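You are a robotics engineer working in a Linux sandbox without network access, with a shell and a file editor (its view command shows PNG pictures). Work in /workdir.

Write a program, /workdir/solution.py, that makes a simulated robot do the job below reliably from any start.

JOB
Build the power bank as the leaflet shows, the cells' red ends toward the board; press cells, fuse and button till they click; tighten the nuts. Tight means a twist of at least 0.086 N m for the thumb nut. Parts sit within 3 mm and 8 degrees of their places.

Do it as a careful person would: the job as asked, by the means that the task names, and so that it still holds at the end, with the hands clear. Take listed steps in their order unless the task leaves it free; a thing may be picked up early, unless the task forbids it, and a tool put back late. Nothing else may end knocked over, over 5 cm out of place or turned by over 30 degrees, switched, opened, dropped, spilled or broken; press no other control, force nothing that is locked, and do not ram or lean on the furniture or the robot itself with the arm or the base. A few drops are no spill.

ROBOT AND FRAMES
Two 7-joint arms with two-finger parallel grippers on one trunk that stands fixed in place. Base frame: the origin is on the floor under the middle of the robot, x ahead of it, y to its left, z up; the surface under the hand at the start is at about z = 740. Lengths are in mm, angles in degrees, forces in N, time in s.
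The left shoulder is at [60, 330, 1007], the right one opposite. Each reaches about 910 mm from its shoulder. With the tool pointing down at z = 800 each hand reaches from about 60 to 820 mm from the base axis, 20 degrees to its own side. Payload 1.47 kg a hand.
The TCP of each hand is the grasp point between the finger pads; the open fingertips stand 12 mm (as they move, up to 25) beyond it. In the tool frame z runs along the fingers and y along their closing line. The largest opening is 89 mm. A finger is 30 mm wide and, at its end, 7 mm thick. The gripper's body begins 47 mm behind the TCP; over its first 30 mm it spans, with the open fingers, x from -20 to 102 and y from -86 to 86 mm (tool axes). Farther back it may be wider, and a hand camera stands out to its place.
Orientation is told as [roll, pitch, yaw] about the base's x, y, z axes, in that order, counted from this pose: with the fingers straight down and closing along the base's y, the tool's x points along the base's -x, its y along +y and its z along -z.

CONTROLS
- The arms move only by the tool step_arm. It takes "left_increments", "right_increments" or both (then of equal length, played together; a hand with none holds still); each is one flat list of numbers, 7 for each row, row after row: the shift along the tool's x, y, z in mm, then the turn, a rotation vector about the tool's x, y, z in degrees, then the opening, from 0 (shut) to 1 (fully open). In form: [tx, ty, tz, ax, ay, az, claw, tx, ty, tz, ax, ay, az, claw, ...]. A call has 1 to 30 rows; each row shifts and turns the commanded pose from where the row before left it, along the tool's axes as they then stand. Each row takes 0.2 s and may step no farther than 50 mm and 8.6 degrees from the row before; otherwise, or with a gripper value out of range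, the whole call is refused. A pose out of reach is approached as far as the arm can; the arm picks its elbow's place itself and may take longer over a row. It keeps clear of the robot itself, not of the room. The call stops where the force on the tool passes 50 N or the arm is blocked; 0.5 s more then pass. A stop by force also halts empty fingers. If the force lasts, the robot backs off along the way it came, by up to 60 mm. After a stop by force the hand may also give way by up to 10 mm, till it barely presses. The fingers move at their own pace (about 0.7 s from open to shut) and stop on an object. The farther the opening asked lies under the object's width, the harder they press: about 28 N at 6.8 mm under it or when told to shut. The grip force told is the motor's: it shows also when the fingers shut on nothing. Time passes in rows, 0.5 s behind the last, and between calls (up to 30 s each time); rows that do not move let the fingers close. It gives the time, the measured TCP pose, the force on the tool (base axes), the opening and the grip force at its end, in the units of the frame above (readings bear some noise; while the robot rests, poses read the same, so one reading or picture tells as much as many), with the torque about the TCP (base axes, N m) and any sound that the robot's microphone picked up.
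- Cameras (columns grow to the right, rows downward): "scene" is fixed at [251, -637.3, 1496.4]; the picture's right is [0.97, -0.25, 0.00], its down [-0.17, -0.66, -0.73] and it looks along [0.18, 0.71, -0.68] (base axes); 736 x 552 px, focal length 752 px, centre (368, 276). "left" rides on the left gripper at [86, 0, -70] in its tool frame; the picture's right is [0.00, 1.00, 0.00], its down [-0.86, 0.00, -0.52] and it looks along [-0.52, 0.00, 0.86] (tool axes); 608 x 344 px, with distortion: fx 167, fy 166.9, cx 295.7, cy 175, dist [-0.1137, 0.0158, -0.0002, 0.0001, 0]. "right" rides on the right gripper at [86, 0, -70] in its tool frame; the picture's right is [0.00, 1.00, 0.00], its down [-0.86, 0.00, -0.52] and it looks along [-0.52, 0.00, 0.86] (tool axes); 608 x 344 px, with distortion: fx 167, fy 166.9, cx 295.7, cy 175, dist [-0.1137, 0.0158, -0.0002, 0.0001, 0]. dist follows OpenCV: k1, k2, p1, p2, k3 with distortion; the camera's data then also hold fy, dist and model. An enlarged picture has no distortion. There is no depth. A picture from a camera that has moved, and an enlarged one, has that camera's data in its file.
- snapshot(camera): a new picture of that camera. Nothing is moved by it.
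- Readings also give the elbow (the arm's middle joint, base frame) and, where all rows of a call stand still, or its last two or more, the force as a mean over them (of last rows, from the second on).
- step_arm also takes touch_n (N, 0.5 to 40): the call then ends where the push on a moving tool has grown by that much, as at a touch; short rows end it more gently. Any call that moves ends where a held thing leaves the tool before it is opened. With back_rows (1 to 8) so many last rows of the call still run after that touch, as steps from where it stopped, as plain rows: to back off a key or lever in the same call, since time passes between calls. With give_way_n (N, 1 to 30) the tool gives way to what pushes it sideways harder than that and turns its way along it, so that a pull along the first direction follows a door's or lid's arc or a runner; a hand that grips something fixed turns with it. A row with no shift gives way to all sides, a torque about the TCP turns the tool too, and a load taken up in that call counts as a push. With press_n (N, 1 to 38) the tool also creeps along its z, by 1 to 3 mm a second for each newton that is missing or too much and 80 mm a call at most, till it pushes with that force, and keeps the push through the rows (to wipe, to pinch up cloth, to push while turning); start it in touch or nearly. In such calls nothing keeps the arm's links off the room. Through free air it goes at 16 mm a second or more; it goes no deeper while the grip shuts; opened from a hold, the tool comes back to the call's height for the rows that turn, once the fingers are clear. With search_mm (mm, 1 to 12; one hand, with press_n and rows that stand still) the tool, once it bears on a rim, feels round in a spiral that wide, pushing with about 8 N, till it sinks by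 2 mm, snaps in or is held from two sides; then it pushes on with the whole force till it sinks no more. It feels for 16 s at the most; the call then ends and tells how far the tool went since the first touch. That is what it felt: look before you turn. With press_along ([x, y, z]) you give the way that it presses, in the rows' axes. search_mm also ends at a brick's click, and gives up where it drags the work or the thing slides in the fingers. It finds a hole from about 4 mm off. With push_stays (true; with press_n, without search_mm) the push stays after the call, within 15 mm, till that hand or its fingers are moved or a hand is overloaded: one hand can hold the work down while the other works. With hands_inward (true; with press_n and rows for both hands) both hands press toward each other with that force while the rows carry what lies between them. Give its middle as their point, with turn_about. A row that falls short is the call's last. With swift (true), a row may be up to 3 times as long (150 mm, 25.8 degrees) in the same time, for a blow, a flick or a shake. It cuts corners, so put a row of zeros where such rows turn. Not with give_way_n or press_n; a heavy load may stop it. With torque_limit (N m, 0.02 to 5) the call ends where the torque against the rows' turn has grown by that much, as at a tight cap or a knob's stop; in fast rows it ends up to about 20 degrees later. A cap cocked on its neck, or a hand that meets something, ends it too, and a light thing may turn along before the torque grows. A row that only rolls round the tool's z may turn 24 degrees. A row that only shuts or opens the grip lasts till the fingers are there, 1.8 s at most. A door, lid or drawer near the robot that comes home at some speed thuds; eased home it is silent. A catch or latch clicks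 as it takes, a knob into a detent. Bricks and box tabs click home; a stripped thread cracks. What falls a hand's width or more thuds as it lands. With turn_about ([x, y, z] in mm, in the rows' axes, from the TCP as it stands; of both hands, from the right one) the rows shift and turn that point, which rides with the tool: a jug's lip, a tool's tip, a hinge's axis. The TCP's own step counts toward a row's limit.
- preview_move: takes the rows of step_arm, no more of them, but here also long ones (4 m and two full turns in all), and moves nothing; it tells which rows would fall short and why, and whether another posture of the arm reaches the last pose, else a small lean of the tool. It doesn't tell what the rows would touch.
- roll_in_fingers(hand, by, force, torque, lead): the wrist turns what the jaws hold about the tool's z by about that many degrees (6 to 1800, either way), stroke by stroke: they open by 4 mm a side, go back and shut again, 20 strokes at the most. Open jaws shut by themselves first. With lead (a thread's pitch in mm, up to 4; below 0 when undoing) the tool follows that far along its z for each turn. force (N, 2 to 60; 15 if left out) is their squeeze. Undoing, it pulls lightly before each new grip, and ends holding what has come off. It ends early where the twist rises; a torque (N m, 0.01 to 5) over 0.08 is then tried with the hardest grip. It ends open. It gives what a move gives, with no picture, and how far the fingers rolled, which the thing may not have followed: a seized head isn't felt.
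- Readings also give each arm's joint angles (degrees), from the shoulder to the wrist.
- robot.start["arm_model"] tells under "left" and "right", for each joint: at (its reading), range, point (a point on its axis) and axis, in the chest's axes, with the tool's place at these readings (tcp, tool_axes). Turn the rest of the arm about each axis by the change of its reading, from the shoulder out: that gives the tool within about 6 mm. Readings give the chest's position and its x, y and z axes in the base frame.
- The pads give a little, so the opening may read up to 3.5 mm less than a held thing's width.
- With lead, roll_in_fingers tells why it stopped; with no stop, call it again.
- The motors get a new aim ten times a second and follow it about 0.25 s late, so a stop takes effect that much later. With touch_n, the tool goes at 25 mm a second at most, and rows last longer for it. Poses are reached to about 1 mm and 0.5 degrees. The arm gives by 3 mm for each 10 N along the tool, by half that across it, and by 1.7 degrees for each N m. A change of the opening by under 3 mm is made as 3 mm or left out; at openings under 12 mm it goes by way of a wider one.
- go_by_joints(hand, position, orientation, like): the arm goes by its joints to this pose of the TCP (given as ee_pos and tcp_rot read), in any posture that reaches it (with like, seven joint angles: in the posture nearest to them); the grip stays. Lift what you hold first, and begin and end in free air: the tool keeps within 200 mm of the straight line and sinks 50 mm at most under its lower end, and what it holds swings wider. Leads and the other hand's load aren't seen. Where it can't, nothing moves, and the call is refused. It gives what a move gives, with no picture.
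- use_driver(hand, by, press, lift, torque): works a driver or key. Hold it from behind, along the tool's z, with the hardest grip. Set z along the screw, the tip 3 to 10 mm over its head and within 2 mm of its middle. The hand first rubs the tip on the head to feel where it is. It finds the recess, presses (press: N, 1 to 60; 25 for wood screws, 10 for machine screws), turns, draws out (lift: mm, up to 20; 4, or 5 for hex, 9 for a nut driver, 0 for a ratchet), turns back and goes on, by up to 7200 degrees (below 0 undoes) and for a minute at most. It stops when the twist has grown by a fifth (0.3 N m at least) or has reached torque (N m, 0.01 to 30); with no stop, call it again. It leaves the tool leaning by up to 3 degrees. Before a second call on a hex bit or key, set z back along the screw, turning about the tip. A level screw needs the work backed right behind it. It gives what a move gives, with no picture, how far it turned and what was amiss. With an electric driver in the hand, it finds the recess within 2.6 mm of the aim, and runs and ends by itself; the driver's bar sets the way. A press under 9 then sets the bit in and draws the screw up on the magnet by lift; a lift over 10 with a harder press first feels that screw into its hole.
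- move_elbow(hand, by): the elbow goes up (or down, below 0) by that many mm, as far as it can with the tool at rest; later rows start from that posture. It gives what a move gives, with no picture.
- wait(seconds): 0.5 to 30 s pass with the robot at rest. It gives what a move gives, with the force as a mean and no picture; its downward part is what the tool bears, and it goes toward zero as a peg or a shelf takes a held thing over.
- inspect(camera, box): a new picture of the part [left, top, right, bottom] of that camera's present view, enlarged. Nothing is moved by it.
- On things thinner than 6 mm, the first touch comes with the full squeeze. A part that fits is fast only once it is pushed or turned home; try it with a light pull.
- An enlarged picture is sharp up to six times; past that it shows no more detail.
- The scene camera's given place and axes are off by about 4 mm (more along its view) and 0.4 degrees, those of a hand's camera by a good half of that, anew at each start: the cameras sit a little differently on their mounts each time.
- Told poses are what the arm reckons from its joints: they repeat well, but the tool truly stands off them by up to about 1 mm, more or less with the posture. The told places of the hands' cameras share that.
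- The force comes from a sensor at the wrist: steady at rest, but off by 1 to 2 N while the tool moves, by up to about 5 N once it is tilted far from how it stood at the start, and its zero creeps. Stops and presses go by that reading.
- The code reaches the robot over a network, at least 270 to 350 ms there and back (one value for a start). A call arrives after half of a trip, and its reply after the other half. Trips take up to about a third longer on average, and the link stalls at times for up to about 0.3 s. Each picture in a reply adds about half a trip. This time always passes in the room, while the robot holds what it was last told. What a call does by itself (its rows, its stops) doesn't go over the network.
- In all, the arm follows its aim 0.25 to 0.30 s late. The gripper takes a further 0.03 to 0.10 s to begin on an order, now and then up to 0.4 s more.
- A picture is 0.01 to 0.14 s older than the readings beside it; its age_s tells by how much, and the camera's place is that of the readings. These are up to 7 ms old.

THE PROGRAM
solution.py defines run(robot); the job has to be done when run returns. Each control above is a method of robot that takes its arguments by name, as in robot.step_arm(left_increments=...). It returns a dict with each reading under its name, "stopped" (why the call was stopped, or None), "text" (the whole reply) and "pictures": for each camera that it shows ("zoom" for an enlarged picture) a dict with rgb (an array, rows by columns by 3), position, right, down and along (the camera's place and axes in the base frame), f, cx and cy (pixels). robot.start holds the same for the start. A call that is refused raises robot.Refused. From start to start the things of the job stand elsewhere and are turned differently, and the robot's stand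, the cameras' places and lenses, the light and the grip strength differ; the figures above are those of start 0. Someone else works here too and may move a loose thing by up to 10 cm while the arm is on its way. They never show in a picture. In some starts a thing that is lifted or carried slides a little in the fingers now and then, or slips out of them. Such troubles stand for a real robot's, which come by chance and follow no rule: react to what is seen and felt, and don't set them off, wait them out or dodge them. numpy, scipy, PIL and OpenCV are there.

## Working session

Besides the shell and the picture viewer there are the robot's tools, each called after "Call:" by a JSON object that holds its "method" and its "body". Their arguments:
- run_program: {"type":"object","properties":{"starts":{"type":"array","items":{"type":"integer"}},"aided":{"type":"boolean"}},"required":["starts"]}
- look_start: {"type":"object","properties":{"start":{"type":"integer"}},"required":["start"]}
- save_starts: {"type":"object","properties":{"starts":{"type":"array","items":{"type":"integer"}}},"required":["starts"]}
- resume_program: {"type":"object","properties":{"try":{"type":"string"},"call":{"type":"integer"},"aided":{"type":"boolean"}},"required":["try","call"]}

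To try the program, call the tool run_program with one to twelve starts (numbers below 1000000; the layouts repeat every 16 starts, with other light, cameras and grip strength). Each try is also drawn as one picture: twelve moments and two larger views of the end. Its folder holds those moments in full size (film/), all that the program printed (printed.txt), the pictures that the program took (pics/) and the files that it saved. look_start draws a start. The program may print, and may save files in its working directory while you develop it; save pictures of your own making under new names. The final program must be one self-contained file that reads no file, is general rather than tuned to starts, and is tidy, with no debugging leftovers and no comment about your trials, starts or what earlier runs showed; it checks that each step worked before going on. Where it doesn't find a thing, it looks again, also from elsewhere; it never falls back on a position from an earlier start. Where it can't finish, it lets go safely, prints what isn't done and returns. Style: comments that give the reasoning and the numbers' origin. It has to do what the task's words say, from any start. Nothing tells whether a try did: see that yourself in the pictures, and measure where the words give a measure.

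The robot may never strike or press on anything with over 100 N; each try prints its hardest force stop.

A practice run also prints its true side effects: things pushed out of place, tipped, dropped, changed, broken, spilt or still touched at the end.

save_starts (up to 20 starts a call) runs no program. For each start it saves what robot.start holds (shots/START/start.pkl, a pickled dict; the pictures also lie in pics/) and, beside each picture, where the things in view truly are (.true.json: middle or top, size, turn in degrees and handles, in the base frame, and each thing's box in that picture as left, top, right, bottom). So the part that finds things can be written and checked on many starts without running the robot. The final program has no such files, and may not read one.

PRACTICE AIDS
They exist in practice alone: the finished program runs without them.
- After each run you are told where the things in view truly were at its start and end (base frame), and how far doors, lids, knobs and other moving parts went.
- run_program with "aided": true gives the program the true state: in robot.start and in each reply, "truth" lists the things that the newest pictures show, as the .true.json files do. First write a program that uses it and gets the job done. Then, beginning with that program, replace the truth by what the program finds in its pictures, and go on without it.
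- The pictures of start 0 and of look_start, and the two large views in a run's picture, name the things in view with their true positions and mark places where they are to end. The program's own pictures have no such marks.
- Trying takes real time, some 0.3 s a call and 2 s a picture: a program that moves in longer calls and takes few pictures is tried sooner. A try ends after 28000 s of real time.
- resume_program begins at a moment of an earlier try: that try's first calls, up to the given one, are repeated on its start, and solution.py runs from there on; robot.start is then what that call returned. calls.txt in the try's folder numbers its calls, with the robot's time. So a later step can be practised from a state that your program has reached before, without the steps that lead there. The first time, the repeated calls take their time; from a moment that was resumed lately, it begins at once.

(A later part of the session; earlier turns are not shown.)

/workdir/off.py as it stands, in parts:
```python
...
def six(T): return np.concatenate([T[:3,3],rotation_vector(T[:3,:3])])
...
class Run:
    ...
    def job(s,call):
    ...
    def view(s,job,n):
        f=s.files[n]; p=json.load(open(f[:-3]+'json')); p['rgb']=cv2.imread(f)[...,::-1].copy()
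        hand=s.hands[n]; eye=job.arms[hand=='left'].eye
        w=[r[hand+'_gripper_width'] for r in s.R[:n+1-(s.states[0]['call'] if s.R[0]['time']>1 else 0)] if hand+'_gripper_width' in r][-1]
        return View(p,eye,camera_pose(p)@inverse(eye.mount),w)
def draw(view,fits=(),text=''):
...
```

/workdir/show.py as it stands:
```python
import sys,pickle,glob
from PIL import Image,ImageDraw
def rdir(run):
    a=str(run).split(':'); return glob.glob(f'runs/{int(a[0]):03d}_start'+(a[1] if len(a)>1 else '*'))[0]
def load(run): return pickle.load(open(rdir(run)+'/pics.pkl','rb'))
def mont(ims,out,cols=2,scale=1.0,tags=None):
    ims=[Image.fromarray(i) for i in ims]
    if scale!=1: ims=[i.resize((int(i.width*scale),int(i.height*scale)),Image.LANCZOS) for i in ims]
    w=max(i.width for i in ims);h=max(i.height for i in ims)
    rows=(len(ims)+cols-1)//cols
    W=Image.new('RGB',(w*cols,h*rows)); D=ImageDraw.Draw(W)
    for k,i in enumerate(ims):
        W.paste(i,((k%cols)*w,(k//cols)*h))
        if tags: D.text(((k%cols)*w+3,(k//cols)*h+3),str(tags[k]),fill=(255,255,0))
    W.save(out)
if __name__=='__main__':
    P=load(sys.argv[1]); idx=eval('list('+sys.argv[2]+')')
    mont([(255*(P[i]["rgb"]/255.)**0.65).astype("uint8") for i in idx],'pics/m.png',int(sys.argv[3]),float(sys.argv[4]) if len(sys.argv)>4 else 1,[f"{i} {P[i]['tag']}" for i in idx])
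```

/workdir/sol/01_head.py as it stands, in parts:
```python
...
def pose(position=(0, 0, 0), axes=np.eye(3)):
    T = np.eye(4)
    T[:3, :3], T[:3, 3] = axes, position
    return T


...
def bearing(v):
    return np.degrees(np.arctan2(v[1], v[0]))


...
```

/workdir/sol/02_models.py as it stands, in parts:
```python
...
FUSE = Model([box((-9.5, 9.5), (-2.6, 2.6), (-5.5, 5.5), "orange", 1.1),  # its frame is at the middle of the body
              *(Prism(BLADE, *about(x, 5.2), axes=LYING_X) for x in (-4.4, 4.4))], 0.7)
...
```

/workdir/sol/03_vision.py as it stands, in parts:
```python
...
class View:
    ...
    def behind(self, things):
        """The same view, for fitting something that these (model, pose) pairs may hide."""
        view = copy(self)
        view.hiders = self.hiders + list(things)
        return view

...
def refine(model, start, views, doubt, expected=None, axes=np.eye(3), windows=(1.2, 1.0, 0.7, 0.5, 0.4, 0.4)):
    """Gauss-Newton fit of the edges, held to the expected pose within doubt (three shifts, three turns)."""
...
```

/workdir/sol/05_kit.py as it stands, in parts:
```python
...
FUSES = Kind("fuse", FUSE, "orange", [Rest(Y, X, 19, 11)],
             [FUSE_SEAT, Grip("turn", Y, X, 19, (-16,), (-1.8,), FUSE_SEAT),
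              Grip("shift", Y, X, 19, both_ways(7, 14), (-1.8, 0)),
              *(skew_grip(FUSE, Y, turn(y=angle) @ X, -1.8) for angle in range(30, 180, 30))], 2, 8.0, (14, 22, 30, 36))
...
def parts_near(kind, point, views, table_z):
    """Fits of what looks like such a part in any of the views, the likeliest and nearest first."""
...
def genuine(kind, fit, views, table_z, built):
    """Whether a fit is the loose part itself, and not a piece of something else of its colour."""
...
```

```bash
cd /workdir; cat off.py; cat build.py; cat devpart.py; cat x30.py; cat t23.py; cat t24.py; cat lg.sh; ls runs
```

```text
"""Offline access to a recorded dev run with the present sol/ code."""
import os; os.environ['OPENBLAS_NUM_THREADS']='1'
import glob,pickle,json,re,sys,time,types
exec(compile(''.join(open(f).read() for f in sorted(glob.glob('/workdir/sol/0*.py'))),'sol','exec'))
from show import rdir,mont
np.set_printoptions(precision=2,suppress=True,linewidth=200)
cv2.setNumThreads(1)
VERBOSE=[False]
def six(T): return np.concatenate([T[:3,3],rotation_vector(T[:3,:3])])
def note(*a,**k):
    if VERBOSE[0]: print('  @',*a)
def _all(path):
    f=open(path,'rb'); out=[]
    while True:
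        try: out.append(pickle.load(f))
        except EOFError: return out
class Run:
    def __init__(s,run):
        s.d=rdir(run); s.R=_all(s.d+'/replies.pkl'); s.states=_all(s.d+'/state.pkl')
        s.log=open(s.d+'/log.txt').read().split('\n')
        s.looks=[(int(m[1]),m[2]) for m in (re.match(r'#(\d+) look (\w+)',l) for l in s.log) if m]
        s.files=dict(zip([n for n,_ in s.looks],sorted(glob.glob(s.d+'/pics/*_zoom.png'),key=lambda f:int(os.path.basename(f).split('_')[0]))[-len(s.looks):]))
        s.hands=dict(s.looks)
        start=dict(s.R[0]); start['pictures']={h:s.states[0]['arms'][i]['lens'] for i,h in enumerate(('right','left'))}
        s.robot=types.SimpleNamespace(start=start)
    def job(s,call):
        st=[x for x in s.states if x['call']<=call][-1] if call>=s.states[0]['call'] else s.states[0]
        job=Job(s.robot)
        for a,d in zip(job.arms,st['arms']):
            for k in ('aim','asked','case','table_z','parked'): setattr(a,k,d[k])
            a.eye.mount,a.eye.correction,a.eye.table_colour=d['mount'],d['correction'],d['table_colour']
        job.done=STEPS[:st['done']]; job.leaflet_x=st['leaflet_x']; job.surveys=st['surveys']
        views=[]
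        for png,f,c,told,tool,hand in [x['views'] for x in s.states if x['views'] and x['call']<=st['call']][-1]:
            p=dict(rgb=cv2.imdecode(png,1),f=f,cx=c[0]+.5,cy=c[1]+.5,position=told[:3,3],right=told[:3,0],down=told[:3,1],along=told[:3,2])
            views.append(View(p,job.arms[hand=='left'].eye,tool,OPEN))
        job.bench=Bench(views)
        return job
    def view(s,job,n):
        f=s.files[n]; p=json.load(open(f[:-3]+'json')); p['rgb']=cv2.imread(f)[...,::-1].copy()
        hand=s.hands[n]; eye=job.arms[hand=='left'].eye
        w=[r[hand+'_gripper_width'] for r in s.R[:n+1-(s.states[0]['call'] if s.R[0]['time']>1 else 0)] if hand+'_gripper_width' in r][-1]
        return View(p,eye,camera_pose(p)@inverse(eye.mount),w)
def draw(view,fits=(),text=''):
    im=(255*(view.rgb/255.)**.65).astype(np.uint8)
    for m,T in fits:
        o=Outline(m,T,view)
        if len(o.points):
            g,w=o.weighed_gaps(0.4)
            for uv,ww in zip(np.round(o.uv).astype(int),w):
                if 0<=uv[1]<im.shape[0] and 0<=uv[0]<im.shape[1]: im[uv[1],uv[0]]=(0,255,0) if ww>.4 else (255,0,255)
    cv2.putText(im,text,(3,14),0,.5,(255,255,0))
    return im
"""build.py final | dev [stop=N] [resume=runs/x:step]"""
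import sys,glob,re,pickle,os
src=''.join(open(f).read() for f in sorted(glob.glob('/workdir/sol/0*.py')))
opt=dict(a.split('=',1) for a in sys.argv[2:])
if sys.argv[1]=='final':
    src=''.join(l for l in src.splitlines(True) if not l.rstrip().endswith('# dev'))
else:
    res=[]
    for item in opt.get('resume','').split(',') if 'resume' in opt else []:
        d,k=item.split(':'); f=open(d+'/state.pkl','rb')
        while True:
            st=pickle.load(f)
            if st['done']==int(k): break
        m=[re.search(r'call (\d+) t([\d.]+)',l) for l in open(d+'/log.txt') if l.startswith(f'==== step {k} ')][0]
        res.append((os.path.abspath(d),st['call'],float(m[2]),[a['aim'][:3,3].tolist() for a in st['arms']])); print('resume',d,'call',st['call'])
    src+=f"\nRESUMES={res!r}\nRESUME=None\nSTOP_AT={opt.get('stop')}\nMAX_SB={opt.get('sb',99)}\nT_MAX={opt.get('tmax',2400)}\nONLY=[{opt.get('only','')}]\nRUN_ID={int(__import__('time').time())}\n"+open('/workdir/devpart.py').read()
    if 'extra' in opt: src+='\n'+open(opt['extra']).read()
compile(src,'solution.py','exec'); open('/workdir/solution.py','w').write(src)


# ================================================================ DEV ONLY
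import pickle as _pk, os as _os, time as _time, types as _ty
_D = _ty.SimpleNamespace(log=None, n=0, k=0, t=0, calls=[], cpu=_time.process_time())
np.set_printoptions(precision=2, suppress=True, linewidth=200)
def six(T): return np.concatenate([T[:3, 3], rotation_vector(T[:3, :3])])
def _say(*a):
    if _D.log is None: _D.log = open('log.txt', 'w')
    print(*[round(float(x), 2) if isinstance(x, (float, np.floating)) else x for x in a], file=_D.log, flush=True)
def note(*a, view=None, fits=(), relief=None):
    tag = ''
    if relief is not None and relief[1].cost > 1.5:
        R, g = relief; _D.k += 1; tag = f'[d{_D.k:03d}]'
        a_ = (255 * (sample(R.plan.views[0].rgb, R.plan.pixels[0]) / 255.) ** .65).astype(np.uint8)
        b_ = cv2.applyColorMap(np.clip((R.heights - R.plan.z) * 6, 0, 255).astype(np.uint8), cv2.COLORMAP_VIRIDIS)[..., ::-1].copy()
        for p in carry(g.tool, finger_soles(g.grip.width, g.opening, 0)):
            r, c = np.round(p[:2] - R.plan.low).astype(int)
            if 0 <= r < len(b_) and 0 <= c < len(b_):
                if R.heights[r, c] > max(p[2], R.plan.z + 1): b_[r, c] = (255, 0, 0)
                elif p[2] < R.plan.z + 25 and p[2] < g.tool[2, 3] - 18: b_[r, c] = (255, 255, 255)
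        im = cv2.resize(np.hstack([a_[::-1, ::-1], b_[::-1, ::-1]]), (608, 304), interpolation=cv2.INTER_NEAREST)
        cv2.putText(im, f'{_D.k} {a[0]} #{_D.n}', (3, 14), 0, .5, (255, 255, 0)); cv2.imwrite(f'd{_D.k:03d}.jpg', im[..., ::-1])
    if view is not None:
        _D.k += 1; tag = f'[d{_D.k:03d}]'
        im = (255 * (view.rgb / 255.) ** .65).astype(np.uint8)
        for m, T in fits:
            o = Outline(m, T, view)
            if len(o.points):
                g, w = o.weighed_gaps(0.4)
                for uv, ww in zip(np.round(o.uv).astype(int), w):
                    if 0 <= uv[1] < im.shape[0] and 0 <= uv[0] < im.shape[1]: im[uv[1], uv[0]] = (0, 255, 0) if ww > .4 else (255, 0, 255)
        cv2.putText(im, f'{_D.k} {a[0]} #{_D.n}', (3, 14), 0, .5, (255, 255, 0))
        cv2.imwrite(f'd{_D.k:03d}.jpg', im[..., ::-1], [cv2.IMWRITE_JPEG_QUALITY, 93, cv2.IMWRITE_JPEG_SAMPLING_FACTOR, cv2.IMWRITE_JPEG_SAMPLING_FACTOR_444])
    _say('  @', *a, tag)
class Recorder:
    def __init__(s, robot):
        s._r, s.start, s.Refused = robot, robot.start, robot.Refused
        global RESUME
        if robot.start['time'] > 1:
            RESUME = min(RESUMES, key=lambda r: np.abs(np.array(r[3]) - [robot.start['right_ee_pos'], robot.start['left_ee_pos']]).sum() + abs(r[2] - robot.start['time']) / 10)
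            _prepare(); _D.t = robot.start['time']
        _D.n = RESUME[1] if RESUME else 0
        s._f = open('replies.pkl', 'wb'); s._dump(robot.start)
    def _dump(s, r):
        r = dict(r); r['pictures'] = {k: {a: (b if a != 'rgb' else b.shape) for a, b in p.items()} for k, p in r.get('pictures', {}).items()}
        _pk.dump(r, s._f); s._f.flush()
    def __getattr__(s, name):
        def call(**kw):
            r = getattr(s._r, name)(**kw); _D.n += 1; s._dump(r); _D.t = r.get('time', _D.t); _D.last = r
            if _D.t > T_MAX and not getattr(_D, 'over', 0): _D.over = 1; raise Stuck('dev: time')
            if name == 'inspect': _say(f'#{_D.n} look {kw["camera"]}'); return r
            h = kw.get('hand') or ('left' if 'left_increments' in kw else 'right')
            extra = [l for l in r['text'].split('\n') if not l.startswith(('left_', 'right_', 'time', 'chest', 'stops so'))]
            extra = ' | '.join(extra).replace("the force on the tool changed by as much as was asked; the commanded pose now lies on the row's line, as far along as the tool got", 'TOUCH')
            opts = {k: v for k, v in kw.items() if not k.endswith('increments') and k != 'hand'}
            j = r[h + '_joint angles']
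            _say(f'#{_D.n} t{_D.t} {h[0]} {name if name != "step_arm" else len(kw[h + "_increments"]) // 7}', opts or '', r[h + '_ee_pos'], r[h + '_tcp_rot'], 'F', r[h + '_force'], 'w', r[h + '_gripper_width'], f'J3 {j[2]:.0f} J7 {j[6]:.0f}', extra[:400])
            return r
        return call
def checkpoint(job):
    _say(f'==== step {len(job.done)} {STEPS[len(job.done)].kind.name} call {_D.n} t{_D.t} cpu {_time.process_time() - _D.cpu:.0f}')
    st = dict(done=len(job.done), surveys=job.surveys, leaflet_x=job.leaflet_x, call=_D.n, leads=job.bench.leads, arms=[
        dict(aim=a.aim, asked=a.asked, case=a.case, table_z=a.table_z, parked=a.parked, mount=a.eye.mount, correction=a.eye.correction,
             table_colour=a.eye.table_colour, lens=a.eye.lens if not job.done else None) for a in job.arms],
        views=[(cv2.imencode('.png', v.rgb.astype(np.uint8))[1], v.f, v.centre, v.told, v.tool, v.eye.arm.hand) for v in job.bench.views] if getattr(_D, 'bench', None) is not job.bench else None)
    if not hasattr(_D, 'bench'):
        for d, a in zip(st['arms'], job.arms): d['lens'] = a.eye.lens
    _D.bench = job.bench
    with open('state.pkl', 'ab') as f: _pk.dump(st, f)
    if len(job.done) == STOP_AT: raise Stuck('dev stop')
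_states = []
def _prepare():
    with open(RESUME[0] + '/state.pkl', 'rb') as _f:
        while not _states or _states[-1]['call'] < RESUME[1]: _states.append(_pk.load(_f))
    def _init(s, arm):
        i = int(arm.hand == 'left'); d = _states[-1]['arms'][i]
        s.arm, s.lens, s.mount, s.correction, s.table_colour = arm, _states[0]['arms'][i]['lens'], d['mount'], d['correction'], d['table_colour']
    Eye.__init__ = _init
def restore(job):
    if not RESUME: return
    st = _states[-1]
    for a, d in zip(job.arms, st['arms']):
        for k in ('aim', 'asked', 'case', 'table_z', 'parked'): setattr(a, k, d[k])
    job.done, job.surveys, job.leaflet_x = STEPS[:st['done']], st['surveys'], st['leaflet_x']
    views = []
    for png, f, c, told, tool, hand in [s['views'] for s in _states if s['views']][-1]:
        p = dict(rgb=cv2.imdecode(png, 1), f=f, cx=c[0] + .5, cy=c[1] + .5, position=told[:3, 3], right=told[:3, 0], down=told[:3, 1], along=told[:3, 2])
        views.append(View(p, job.arms[hand == 'left'].eye, tool, OPEN))
    job.bench = Bench(views); job.bench.leads = st['leads']; job.find_kit = lambda: None
def dev_setback():
    _D.sb = getattr(_D, 'sb', 0) + 1
    if _D.sb > MAX_SB: raise Stuck('dev: too many setbacks')
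if ONLY: STEPS[:] = [STEPS[i] for i in ONLY]
def _variant(n):
    for k in range(100):
        try: _os.mkdir(f'/tmp/variant_{RUN_ID}_{k}'); return k % n
        except FileExistsError: pass
_TAB=[[382.3, 81.7, 1082.8, 425.2, -259.5, 1033.9], [554.3, 350.8, 1023.5, 430.4, -168.9, 1001.2], [395.6, 348.4, 1091.1, 459.8, -51.5, 1036.4], [370.0, 128.4, 1086.7, 423.7, -186.2, 1039.5], [415.7, 334.9, 1028.5, 460.4, -46.1, 1014.5], [411.1, 211.2, 1073.7, 436.2, -152.6, 1033.7], [449.5, 106.9, 1006.7, 384.6, -258.1, 1096.5], [430.7, 169.4, 1018.1, 426.6, -179.5, 1009.0], [404.6, 349.0, 1063.5, 453.4, -93.6, 1022.0], [419.2, 195.4, 1041.8, 442.4, -137.8, 1004.1], [441.5, 139.9, 1016.6, 435.3, -156.7, 1054.1], [401.7, 229.1, 1072.7, 375.2, -111.7, 1077.5]]
def _truth(arm, tag):
    v = arm.eye.look(square(carry(arm.case @ BOARD_SEAT, (0, 0, 10)), 35))
    note('pic ' + tag, view=v)
    for t in _D.last.get('truth', []):
        if any(k in str(t.get('name')) for k in ('fuse', 'board', 'case')): _say('  TRUTH', tag, {k: v for k, v in t.items() if k not in ('box', 'size', 'handles')})
    if arm.held: _say('  EXPECT', (arm.tool @ arm.held.pose)[:3, 3])
_lean = Job.lean_with_board
def _lean2(arm):
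    if not hasattr(_D, 'V'): _D.V = int(np.abs(np.array(_TAB) - [*arm.robot.start['left_ee_pos'], *arm.robot.start['right_ee_pos']]).sum(1).argmin())
    V = _D.V % 4
    _say('VARIANT', _D.V, V); _truth(arm, 'touch')
    if V in (0, 1): _lean(arm)
    if V == 2: arm.follow(between(arm.aim, at(*(3.5 * (arm.case @ BOARD_HINGE)[:3, 0] - 0.8 * UP)) @ arm.aim, 1))
    if V < 3: _truth(arm, 'leant')
Job.lean_with_board = staticmethod(_lean2)
_click = Job.click
def _click2(self, arm, step):
    if step.kind is not FUSES or not arm.held: return _click(self, arm, step)
    for force in step.kind.forces:
        if not arm.clicked:
            arm.press(force, **({'give_way_n': 1.5} if _D.V % 2 else {})); _truth(arm, f'F{force}')
    arm.press(2)
    if arm.clicked: self.fast.add(step)
    return arm.clicked
Job.click = _click2
def _tighten(self, arm, step):
    if arm.held: arm.press(4, [arm.aim @ at(yaw=angle) for angle in range(8, 241, 8)])
    arm.held = None
    reply = self.robot.roll_in_fingers(hand=arm.hand, by=300, lead=0.7, torque=0.12)
    arm.read(reply); arm.aim, arm.asked = arm.tool, arm.opening
    if reply['stopped']: raise Setback('did not start: ' + reply['stopped'])
    self.fast.add(step)
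Job.tighten = _tighten
_collar = collar_down
def collar_down(T, views):
    T = _collar(T, views)
    if getattr(_D, 'V', 9) < 3 and not getattr(_D, 'flipped', 0) and T[2, 2] > 0.7: return T @ pose(axes=turn(x=180))
    return T
_hand_over = Job.hand_over
def _ho(self, giver, step, grip):
    if step.kind is NUTS: _D.flipped = 1
    return _hand_over(self, giver, step, grip)
Job.hand_over = _ho
from off import *
# nut flip statistic
def flipped(T): return T@pose(axes=turn(x=180))
def ring(T,views):
    """how much of the collar's outline is found on the upper face"""
    out=[]
    F=flipped(T) if T[2,2]>0 else T
    col=Model([rod(0,0,10,(-5.5,-3.7))],0.7)
    for v in views:
        best=0
        for dz in (0,0.9,1.8):
            G=raised(F,dz)
            f=refine(col,G,[v],(0.5,0.5,0.3,0.1,0.1,0.1)); best=max(best,f.match)
        out.append(best)
    return out
ims=[]
for run in ('29:32','29:36','29:37'):
    r=Run(run)
    for i,l in enumerate(r.log):
        m=re.match(r'  @ spot thumb nut \[(.*)\] ([\d.]+)',l)
        if m and r.log[i-1].startswith('#'):
            looks=[int(x[1]) for x in (re.match(r'#(\d+) look',k) for k in r.log[:i]) if x][-2:]
            job=r.job(looks[0]); views=[r.view(job,n) for n in looks]
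            v=np.array(m[1].split(),float); T=pose(v[:3],turn(*v[3:]))
            a=refine(NUT,T,views,(2,2,2,.1,.1,.1)); b=refine(NUT,flipped(T),views,(2,2,2,.1,.1,.1))
            print(run,looks,v[:3],m[2],'up %.2f flip %.2f'%(a.match,b.match),np.round(ring(a.pose,views),2))
            for vv in views:
                uv=vv.project(T[:3,3]).astype(int); im=(255*(vv.rgb/255.)**.65).astype(np.uint8)
                c=cv2.getRectSubPix(im,(70,70),tuple(map(float,uv))); c=cv2.resize(c,(140,140),interpolation=cv2.INTER_CUBIC); cv2.putText(c,f'{run[3:]}#{looks[0]}',(2,12),0,.4,(255,255,0)); ims.append(c)
while len(ims)%10: ims.append(np.zeros_like(ims[0]))
cv2.imwrite('pics/m.png',np.vstack([np.hstack(ims[i:i+10]) for i in range(0,len(ims),10)])[...,::-1])
from off import *
ims=[]
for run,kind,looks,pt in [('29:34',CLAMPS,(261,263),None),('29:34',CLAMPS,(278,280),None),('29:32',NUTS,(533,535),None),('29:32',NUTS,(549,551),None),('29:32',NUTS,(575,577),None),('29:37',NUTS,(396,398),None),('29:37',NUTS,(401,403),None),('29:37',NUTS,(412,414),None),('29:39',FUSES,(402,404),None),('29:38',FUSES,(296,298),None),('29:42',CELLS,(130,132),None)]:
    r=Run(run); job=r.job(looks[0]); views=[r.view(job,n) for n in looks]; arm=job.arms[r.hands[looks[0]]=='left']
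    built=job.built(arm); seen=[v.behind(built) for v in views]
    pt=views[0].camera[:3,3].copy(); pt[2]=740
    t=time.time()
    for fit in parts_near(kind,pt,seen,arm.table_z):
        g=genuine(kind,fit,seen,arm.table_z,built)
        print(run,looks,six(fit.pose),'%.2f'%fit.match,g,'%.1fs'%(time.time()-t))
        if g: break
    ims+=[draw(v,[(kind.model,fit.pose)],f'{run} {looks[0]}') for v in seen]
ims=[cv2.resize(i,(380,215),interpolation=cv2.INTER_AREA) for i in ims]
while len(ims)%4: ims.append(np.zeros_like(ims[0]))
cv2.imwrite('pics/m.png',np.vstack([np.hstack(ims[i:i+4]) for i in range(0,len(ims),4)])[...,::-1])
#!/bin/bash
# lg.sh run[:start] from_step to_step
d=$(python3 -c "from show import rdir; print(rdir('$1'))")
awk -v a="${2:--1}" -v b="${3:-99}" 'BEGIN{s=-1} /^==== step/{s=$3} s>=a && s<=b' $d/log.txt | grep -v "look left\|look right" | sed -E "s/ \| (left|right) joints allow[^|]*//; s/(left|right) joints allow[^|]*//; s/\{'touch_n': 3\}/T3/; s/, / /g" | cut -c1-${W:-230}
002_start1
003_start0
004_start0
005_start0
006_start0
007_start0
008_start0
009_start0
010_start1
010_start12
010_start15
010_start6
011_start10
011_start11
011_start13
011_start14
011_start16
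011_start2
011_start3
011_start4
011_start5
011_start7
011_start8
011_start9
012_start0
013_start0
013_start2
014_start17
014_start19
014_start22
014_start26
014_start27
014_start28
014_start29
014_start31
015_start17
016_start17
017_start17
018_start0
019_start0
020_start0
020_start3
020_start7
021_start0
022_start3
023_start3
024_start3
025_start3
026_start3
027_start3
028_start3
029_start32
029_start33
029_start34
029_start36
029_start37
029_start38
029_start39
029_start42
030_start27
030_start28
030_start29
030_start31
030_start32
030_start33
030_start34
030_start36
030_start37
030_start38
030_start39
030_start42
```

```bash
cd /workdir; cat > t25.py <<'E'
from off import *
ims=[]
for run,looks in [('29:38',(296,298)),('30:38',(80,82)),('30:42',(90,92)),('30:42',(60,62)),('30:42',(75,77))]:
    r=Run(run); job=r.job(looks[0]); views=[r.view(job,n) for n in looks]; arm=job.arms[r.hands[looks[0]]=='left']
    if run.startswith('30'): job.done=[]
    built=job.built(arm); seen=[v.behind(built) for v in views]
    pt=np.array([736,-58,740.] if run.endswith('38') else [705,-182,740.])
    t=time.time()
    for fit in parts_near(FUSES,pt,seen,arm.table_z):
        g=genuine(FUSES,fit,seen,arm.table_z,built)
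        print(run,looks,six(fit.pose),'X bearing %.0f'%bearing(fit.pose[:3,0]),'Z bearing %.0f'%bearing(fit.pose[:3,2]),'%.2f'%fit.match,g,'%.1fs'%(time.time()-t), 'leaflet',job.leaflet_x, [round(refine(FUSE,fit.pose,[v],(.01,)*6,windows=(.4,)).match,2) for v in seen])
        break
    ims+=[draw(v,[(FUSE,fit.pose)],f'{run} {looks[0]}') for v in seen]
while len(ims)%2: ims.append(np.zeros_like(ims[0]))
cv2.imwrite('pics/m.png',np.vstack([np.hstack(ims[i:i+2]) for i in range(0,len(ims),2)])[...,::-1])
E
python3 t25.py; W=220 ./lg.sh 30:42 1 1 | grep -v "^#.* [lr] [0-9]* *\[" | head -80
```

```text
29:38 (296, 298) [736.3  -53.4  741.79  26.07 112.85 112.82] X bearing 154 Z bearing 64 0.69 True 0.9s leaflet 798.0 [np.float64(0.82), np.float64(0.69)]
30:38 (80, 82) [736.6  -53.35 741.29  26.28 112.69 112.68] X bearing 154 Z bearing 64 0.49 True 0.8s leaflet 798.0 [np.float64(0.84), np.float64(0.49)]
30:42 (90, 92) [ 701.2  -182.61  742.33   79.38  -50.44  -50.44] X bearing -65 Z bearing -155 0.51 True 0.8s leaflet 742.0 [np.float64(0.66), np.float64(0.51)]
30:42 (60, 62) [ 701.21 -183.07  742.82   79.12  -50.98  -50.99] X bearing -66 Z bearing -156 0.33 False 0.8s leaflet 742.0 [np.float64(0.33), np.float64(0.71)]
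30:42 (75, 77) [ 700.23 -182.53  742.69   78.66  -52.06  -52.04] X bearing -67 Z bearing -157 0.30 False 1.0s leaflet 742.0 [np.float64(0.3), np.float64(0.64)]
==== step 1 fuse call 57 t137.4 cpu 28
  @ spot fuse [ 701.21 -183.07  742.82   79.12  -50.98  -50.99] 0.33 [d008]
  @ spot fuse [ 701.21 -183.07  742.82   79.12  -50.98  -50.99] 0.33 [d009]
  @ spot fuse [ 700.23 -182.53  742.69   78.66  -52.06  -52.04] 0.3 [d010]
  @ spot fuse [ 700.23 -182.53  742.69   78.66  -52.06  -52.04] 0.3 [d011]
  @ spot fuse [ 700.22 -182.53  742.68   78.68  -52.05  -52.02] 0.3 [d012]
  @ spot fuse [ 700.22 -182.53  742.68   78.68  -52.05  -52.02] 0.3 [d013]
  @ spot fuse [ 701.2  -182.61  742.33   79.38  -50.44  -50.44] 0.51 [d014]
  @ spot fuse [ 701.2  -182.61  742.33   79.38  -50.44  -50.44] 0.51 [d015]
  @ plan right shift 4.64 32.32 [ 702.43 -180.85  765.81] -34.87 [d016]
  @ measure [ 701.15 -182.73  742.83   79.26  -50.75  -50.72] [ 701.17 -182.77  742.84   79.25  -50.77  -50.73] 0.75 0.69 [d017]
  @ plan right shift 4.63 32.32 [ 702.4  -181.01  766.32] -35.27 [d018]
#96 t214.9 r 15 T3 [703.0 -181.2 766.3] [0.3 0.2 -35.0] F [-0.2 -0.2 0.0] w 32.4 J3 26 J7 -120 
  @ SETBACK the fingers did not close on it as they should 
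  @ spot fuse [ 714.2  -172.11  742.51   87.77  -23.39  -23.38] 0.52 [d019]
  @ spot fuse [ 714.2  -172.11  742.51   87.77  -23.39  -23.38] 0.52 [d020]
  @ plan right shift 5.15 26.4 [ 710.3  -166.34  765.89] -29.84 [d021]
  @ measure [ 713.69 -172.43  743.41   87.59  -24.31  -24.24] [ 713.68 -172.43  743.42   87.58  -24.34  -24.26] 0.77 0.68 [d022]
  @ plan right shift 4.98 26.4 [ 710.17 -166.58  766.85] -31.01 [d023]
#107 t238.9 r 15 T3 [709.9 -166.6 766.2] [-0.2 -0.1 -31.1] F [0.1 -0.5 -0.2] w 26.4 J3 26 J7 -122 
  @ SETBACK the fingers did not close on it as they should 
  @ spot fuse [ 722.24 -161.68  742.59   87.81  -23.2   -23.18] 0.49 [d024]
  @ spot fuse [ 722.24 -161.68  742.59   87.81  -23.2   -23.18] 0.49 [d025]
  @ SETBACK it lies so that no hand can take it 
  @ spot fuse [ 722.02 -161.62  742.57   87.84  -23.08  -23.06] 0.58 [d026]
  @ spot fuse [ 722.02 -161.62  742.57   87.84  -23.08  -23.06] 0.58 [d027]
  @ SETBACK it lies so that no hand can take it 
  @ spot fuse [ 721.99 -161.67  742.59   87.93  -22.59  -22.59] 0.49 [d028]
  @ spot fuse [ 721.99 -161.67  742.59   87.93  -22.59  -22.59] 0.49 [d029]
  @ SETBACK it lies so that no hand can take it 
  @ spot fuse [ 722.42 -161.71  742.66   87.93  -22.55  -22.54] 0.5 [d030]
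  @ spot fuse [ 722.42 -161.71  742.66   87.93  -22.55  -22.54] 0.5 [d031]
  @ SETBACK it lies so that no hand can take it 
```

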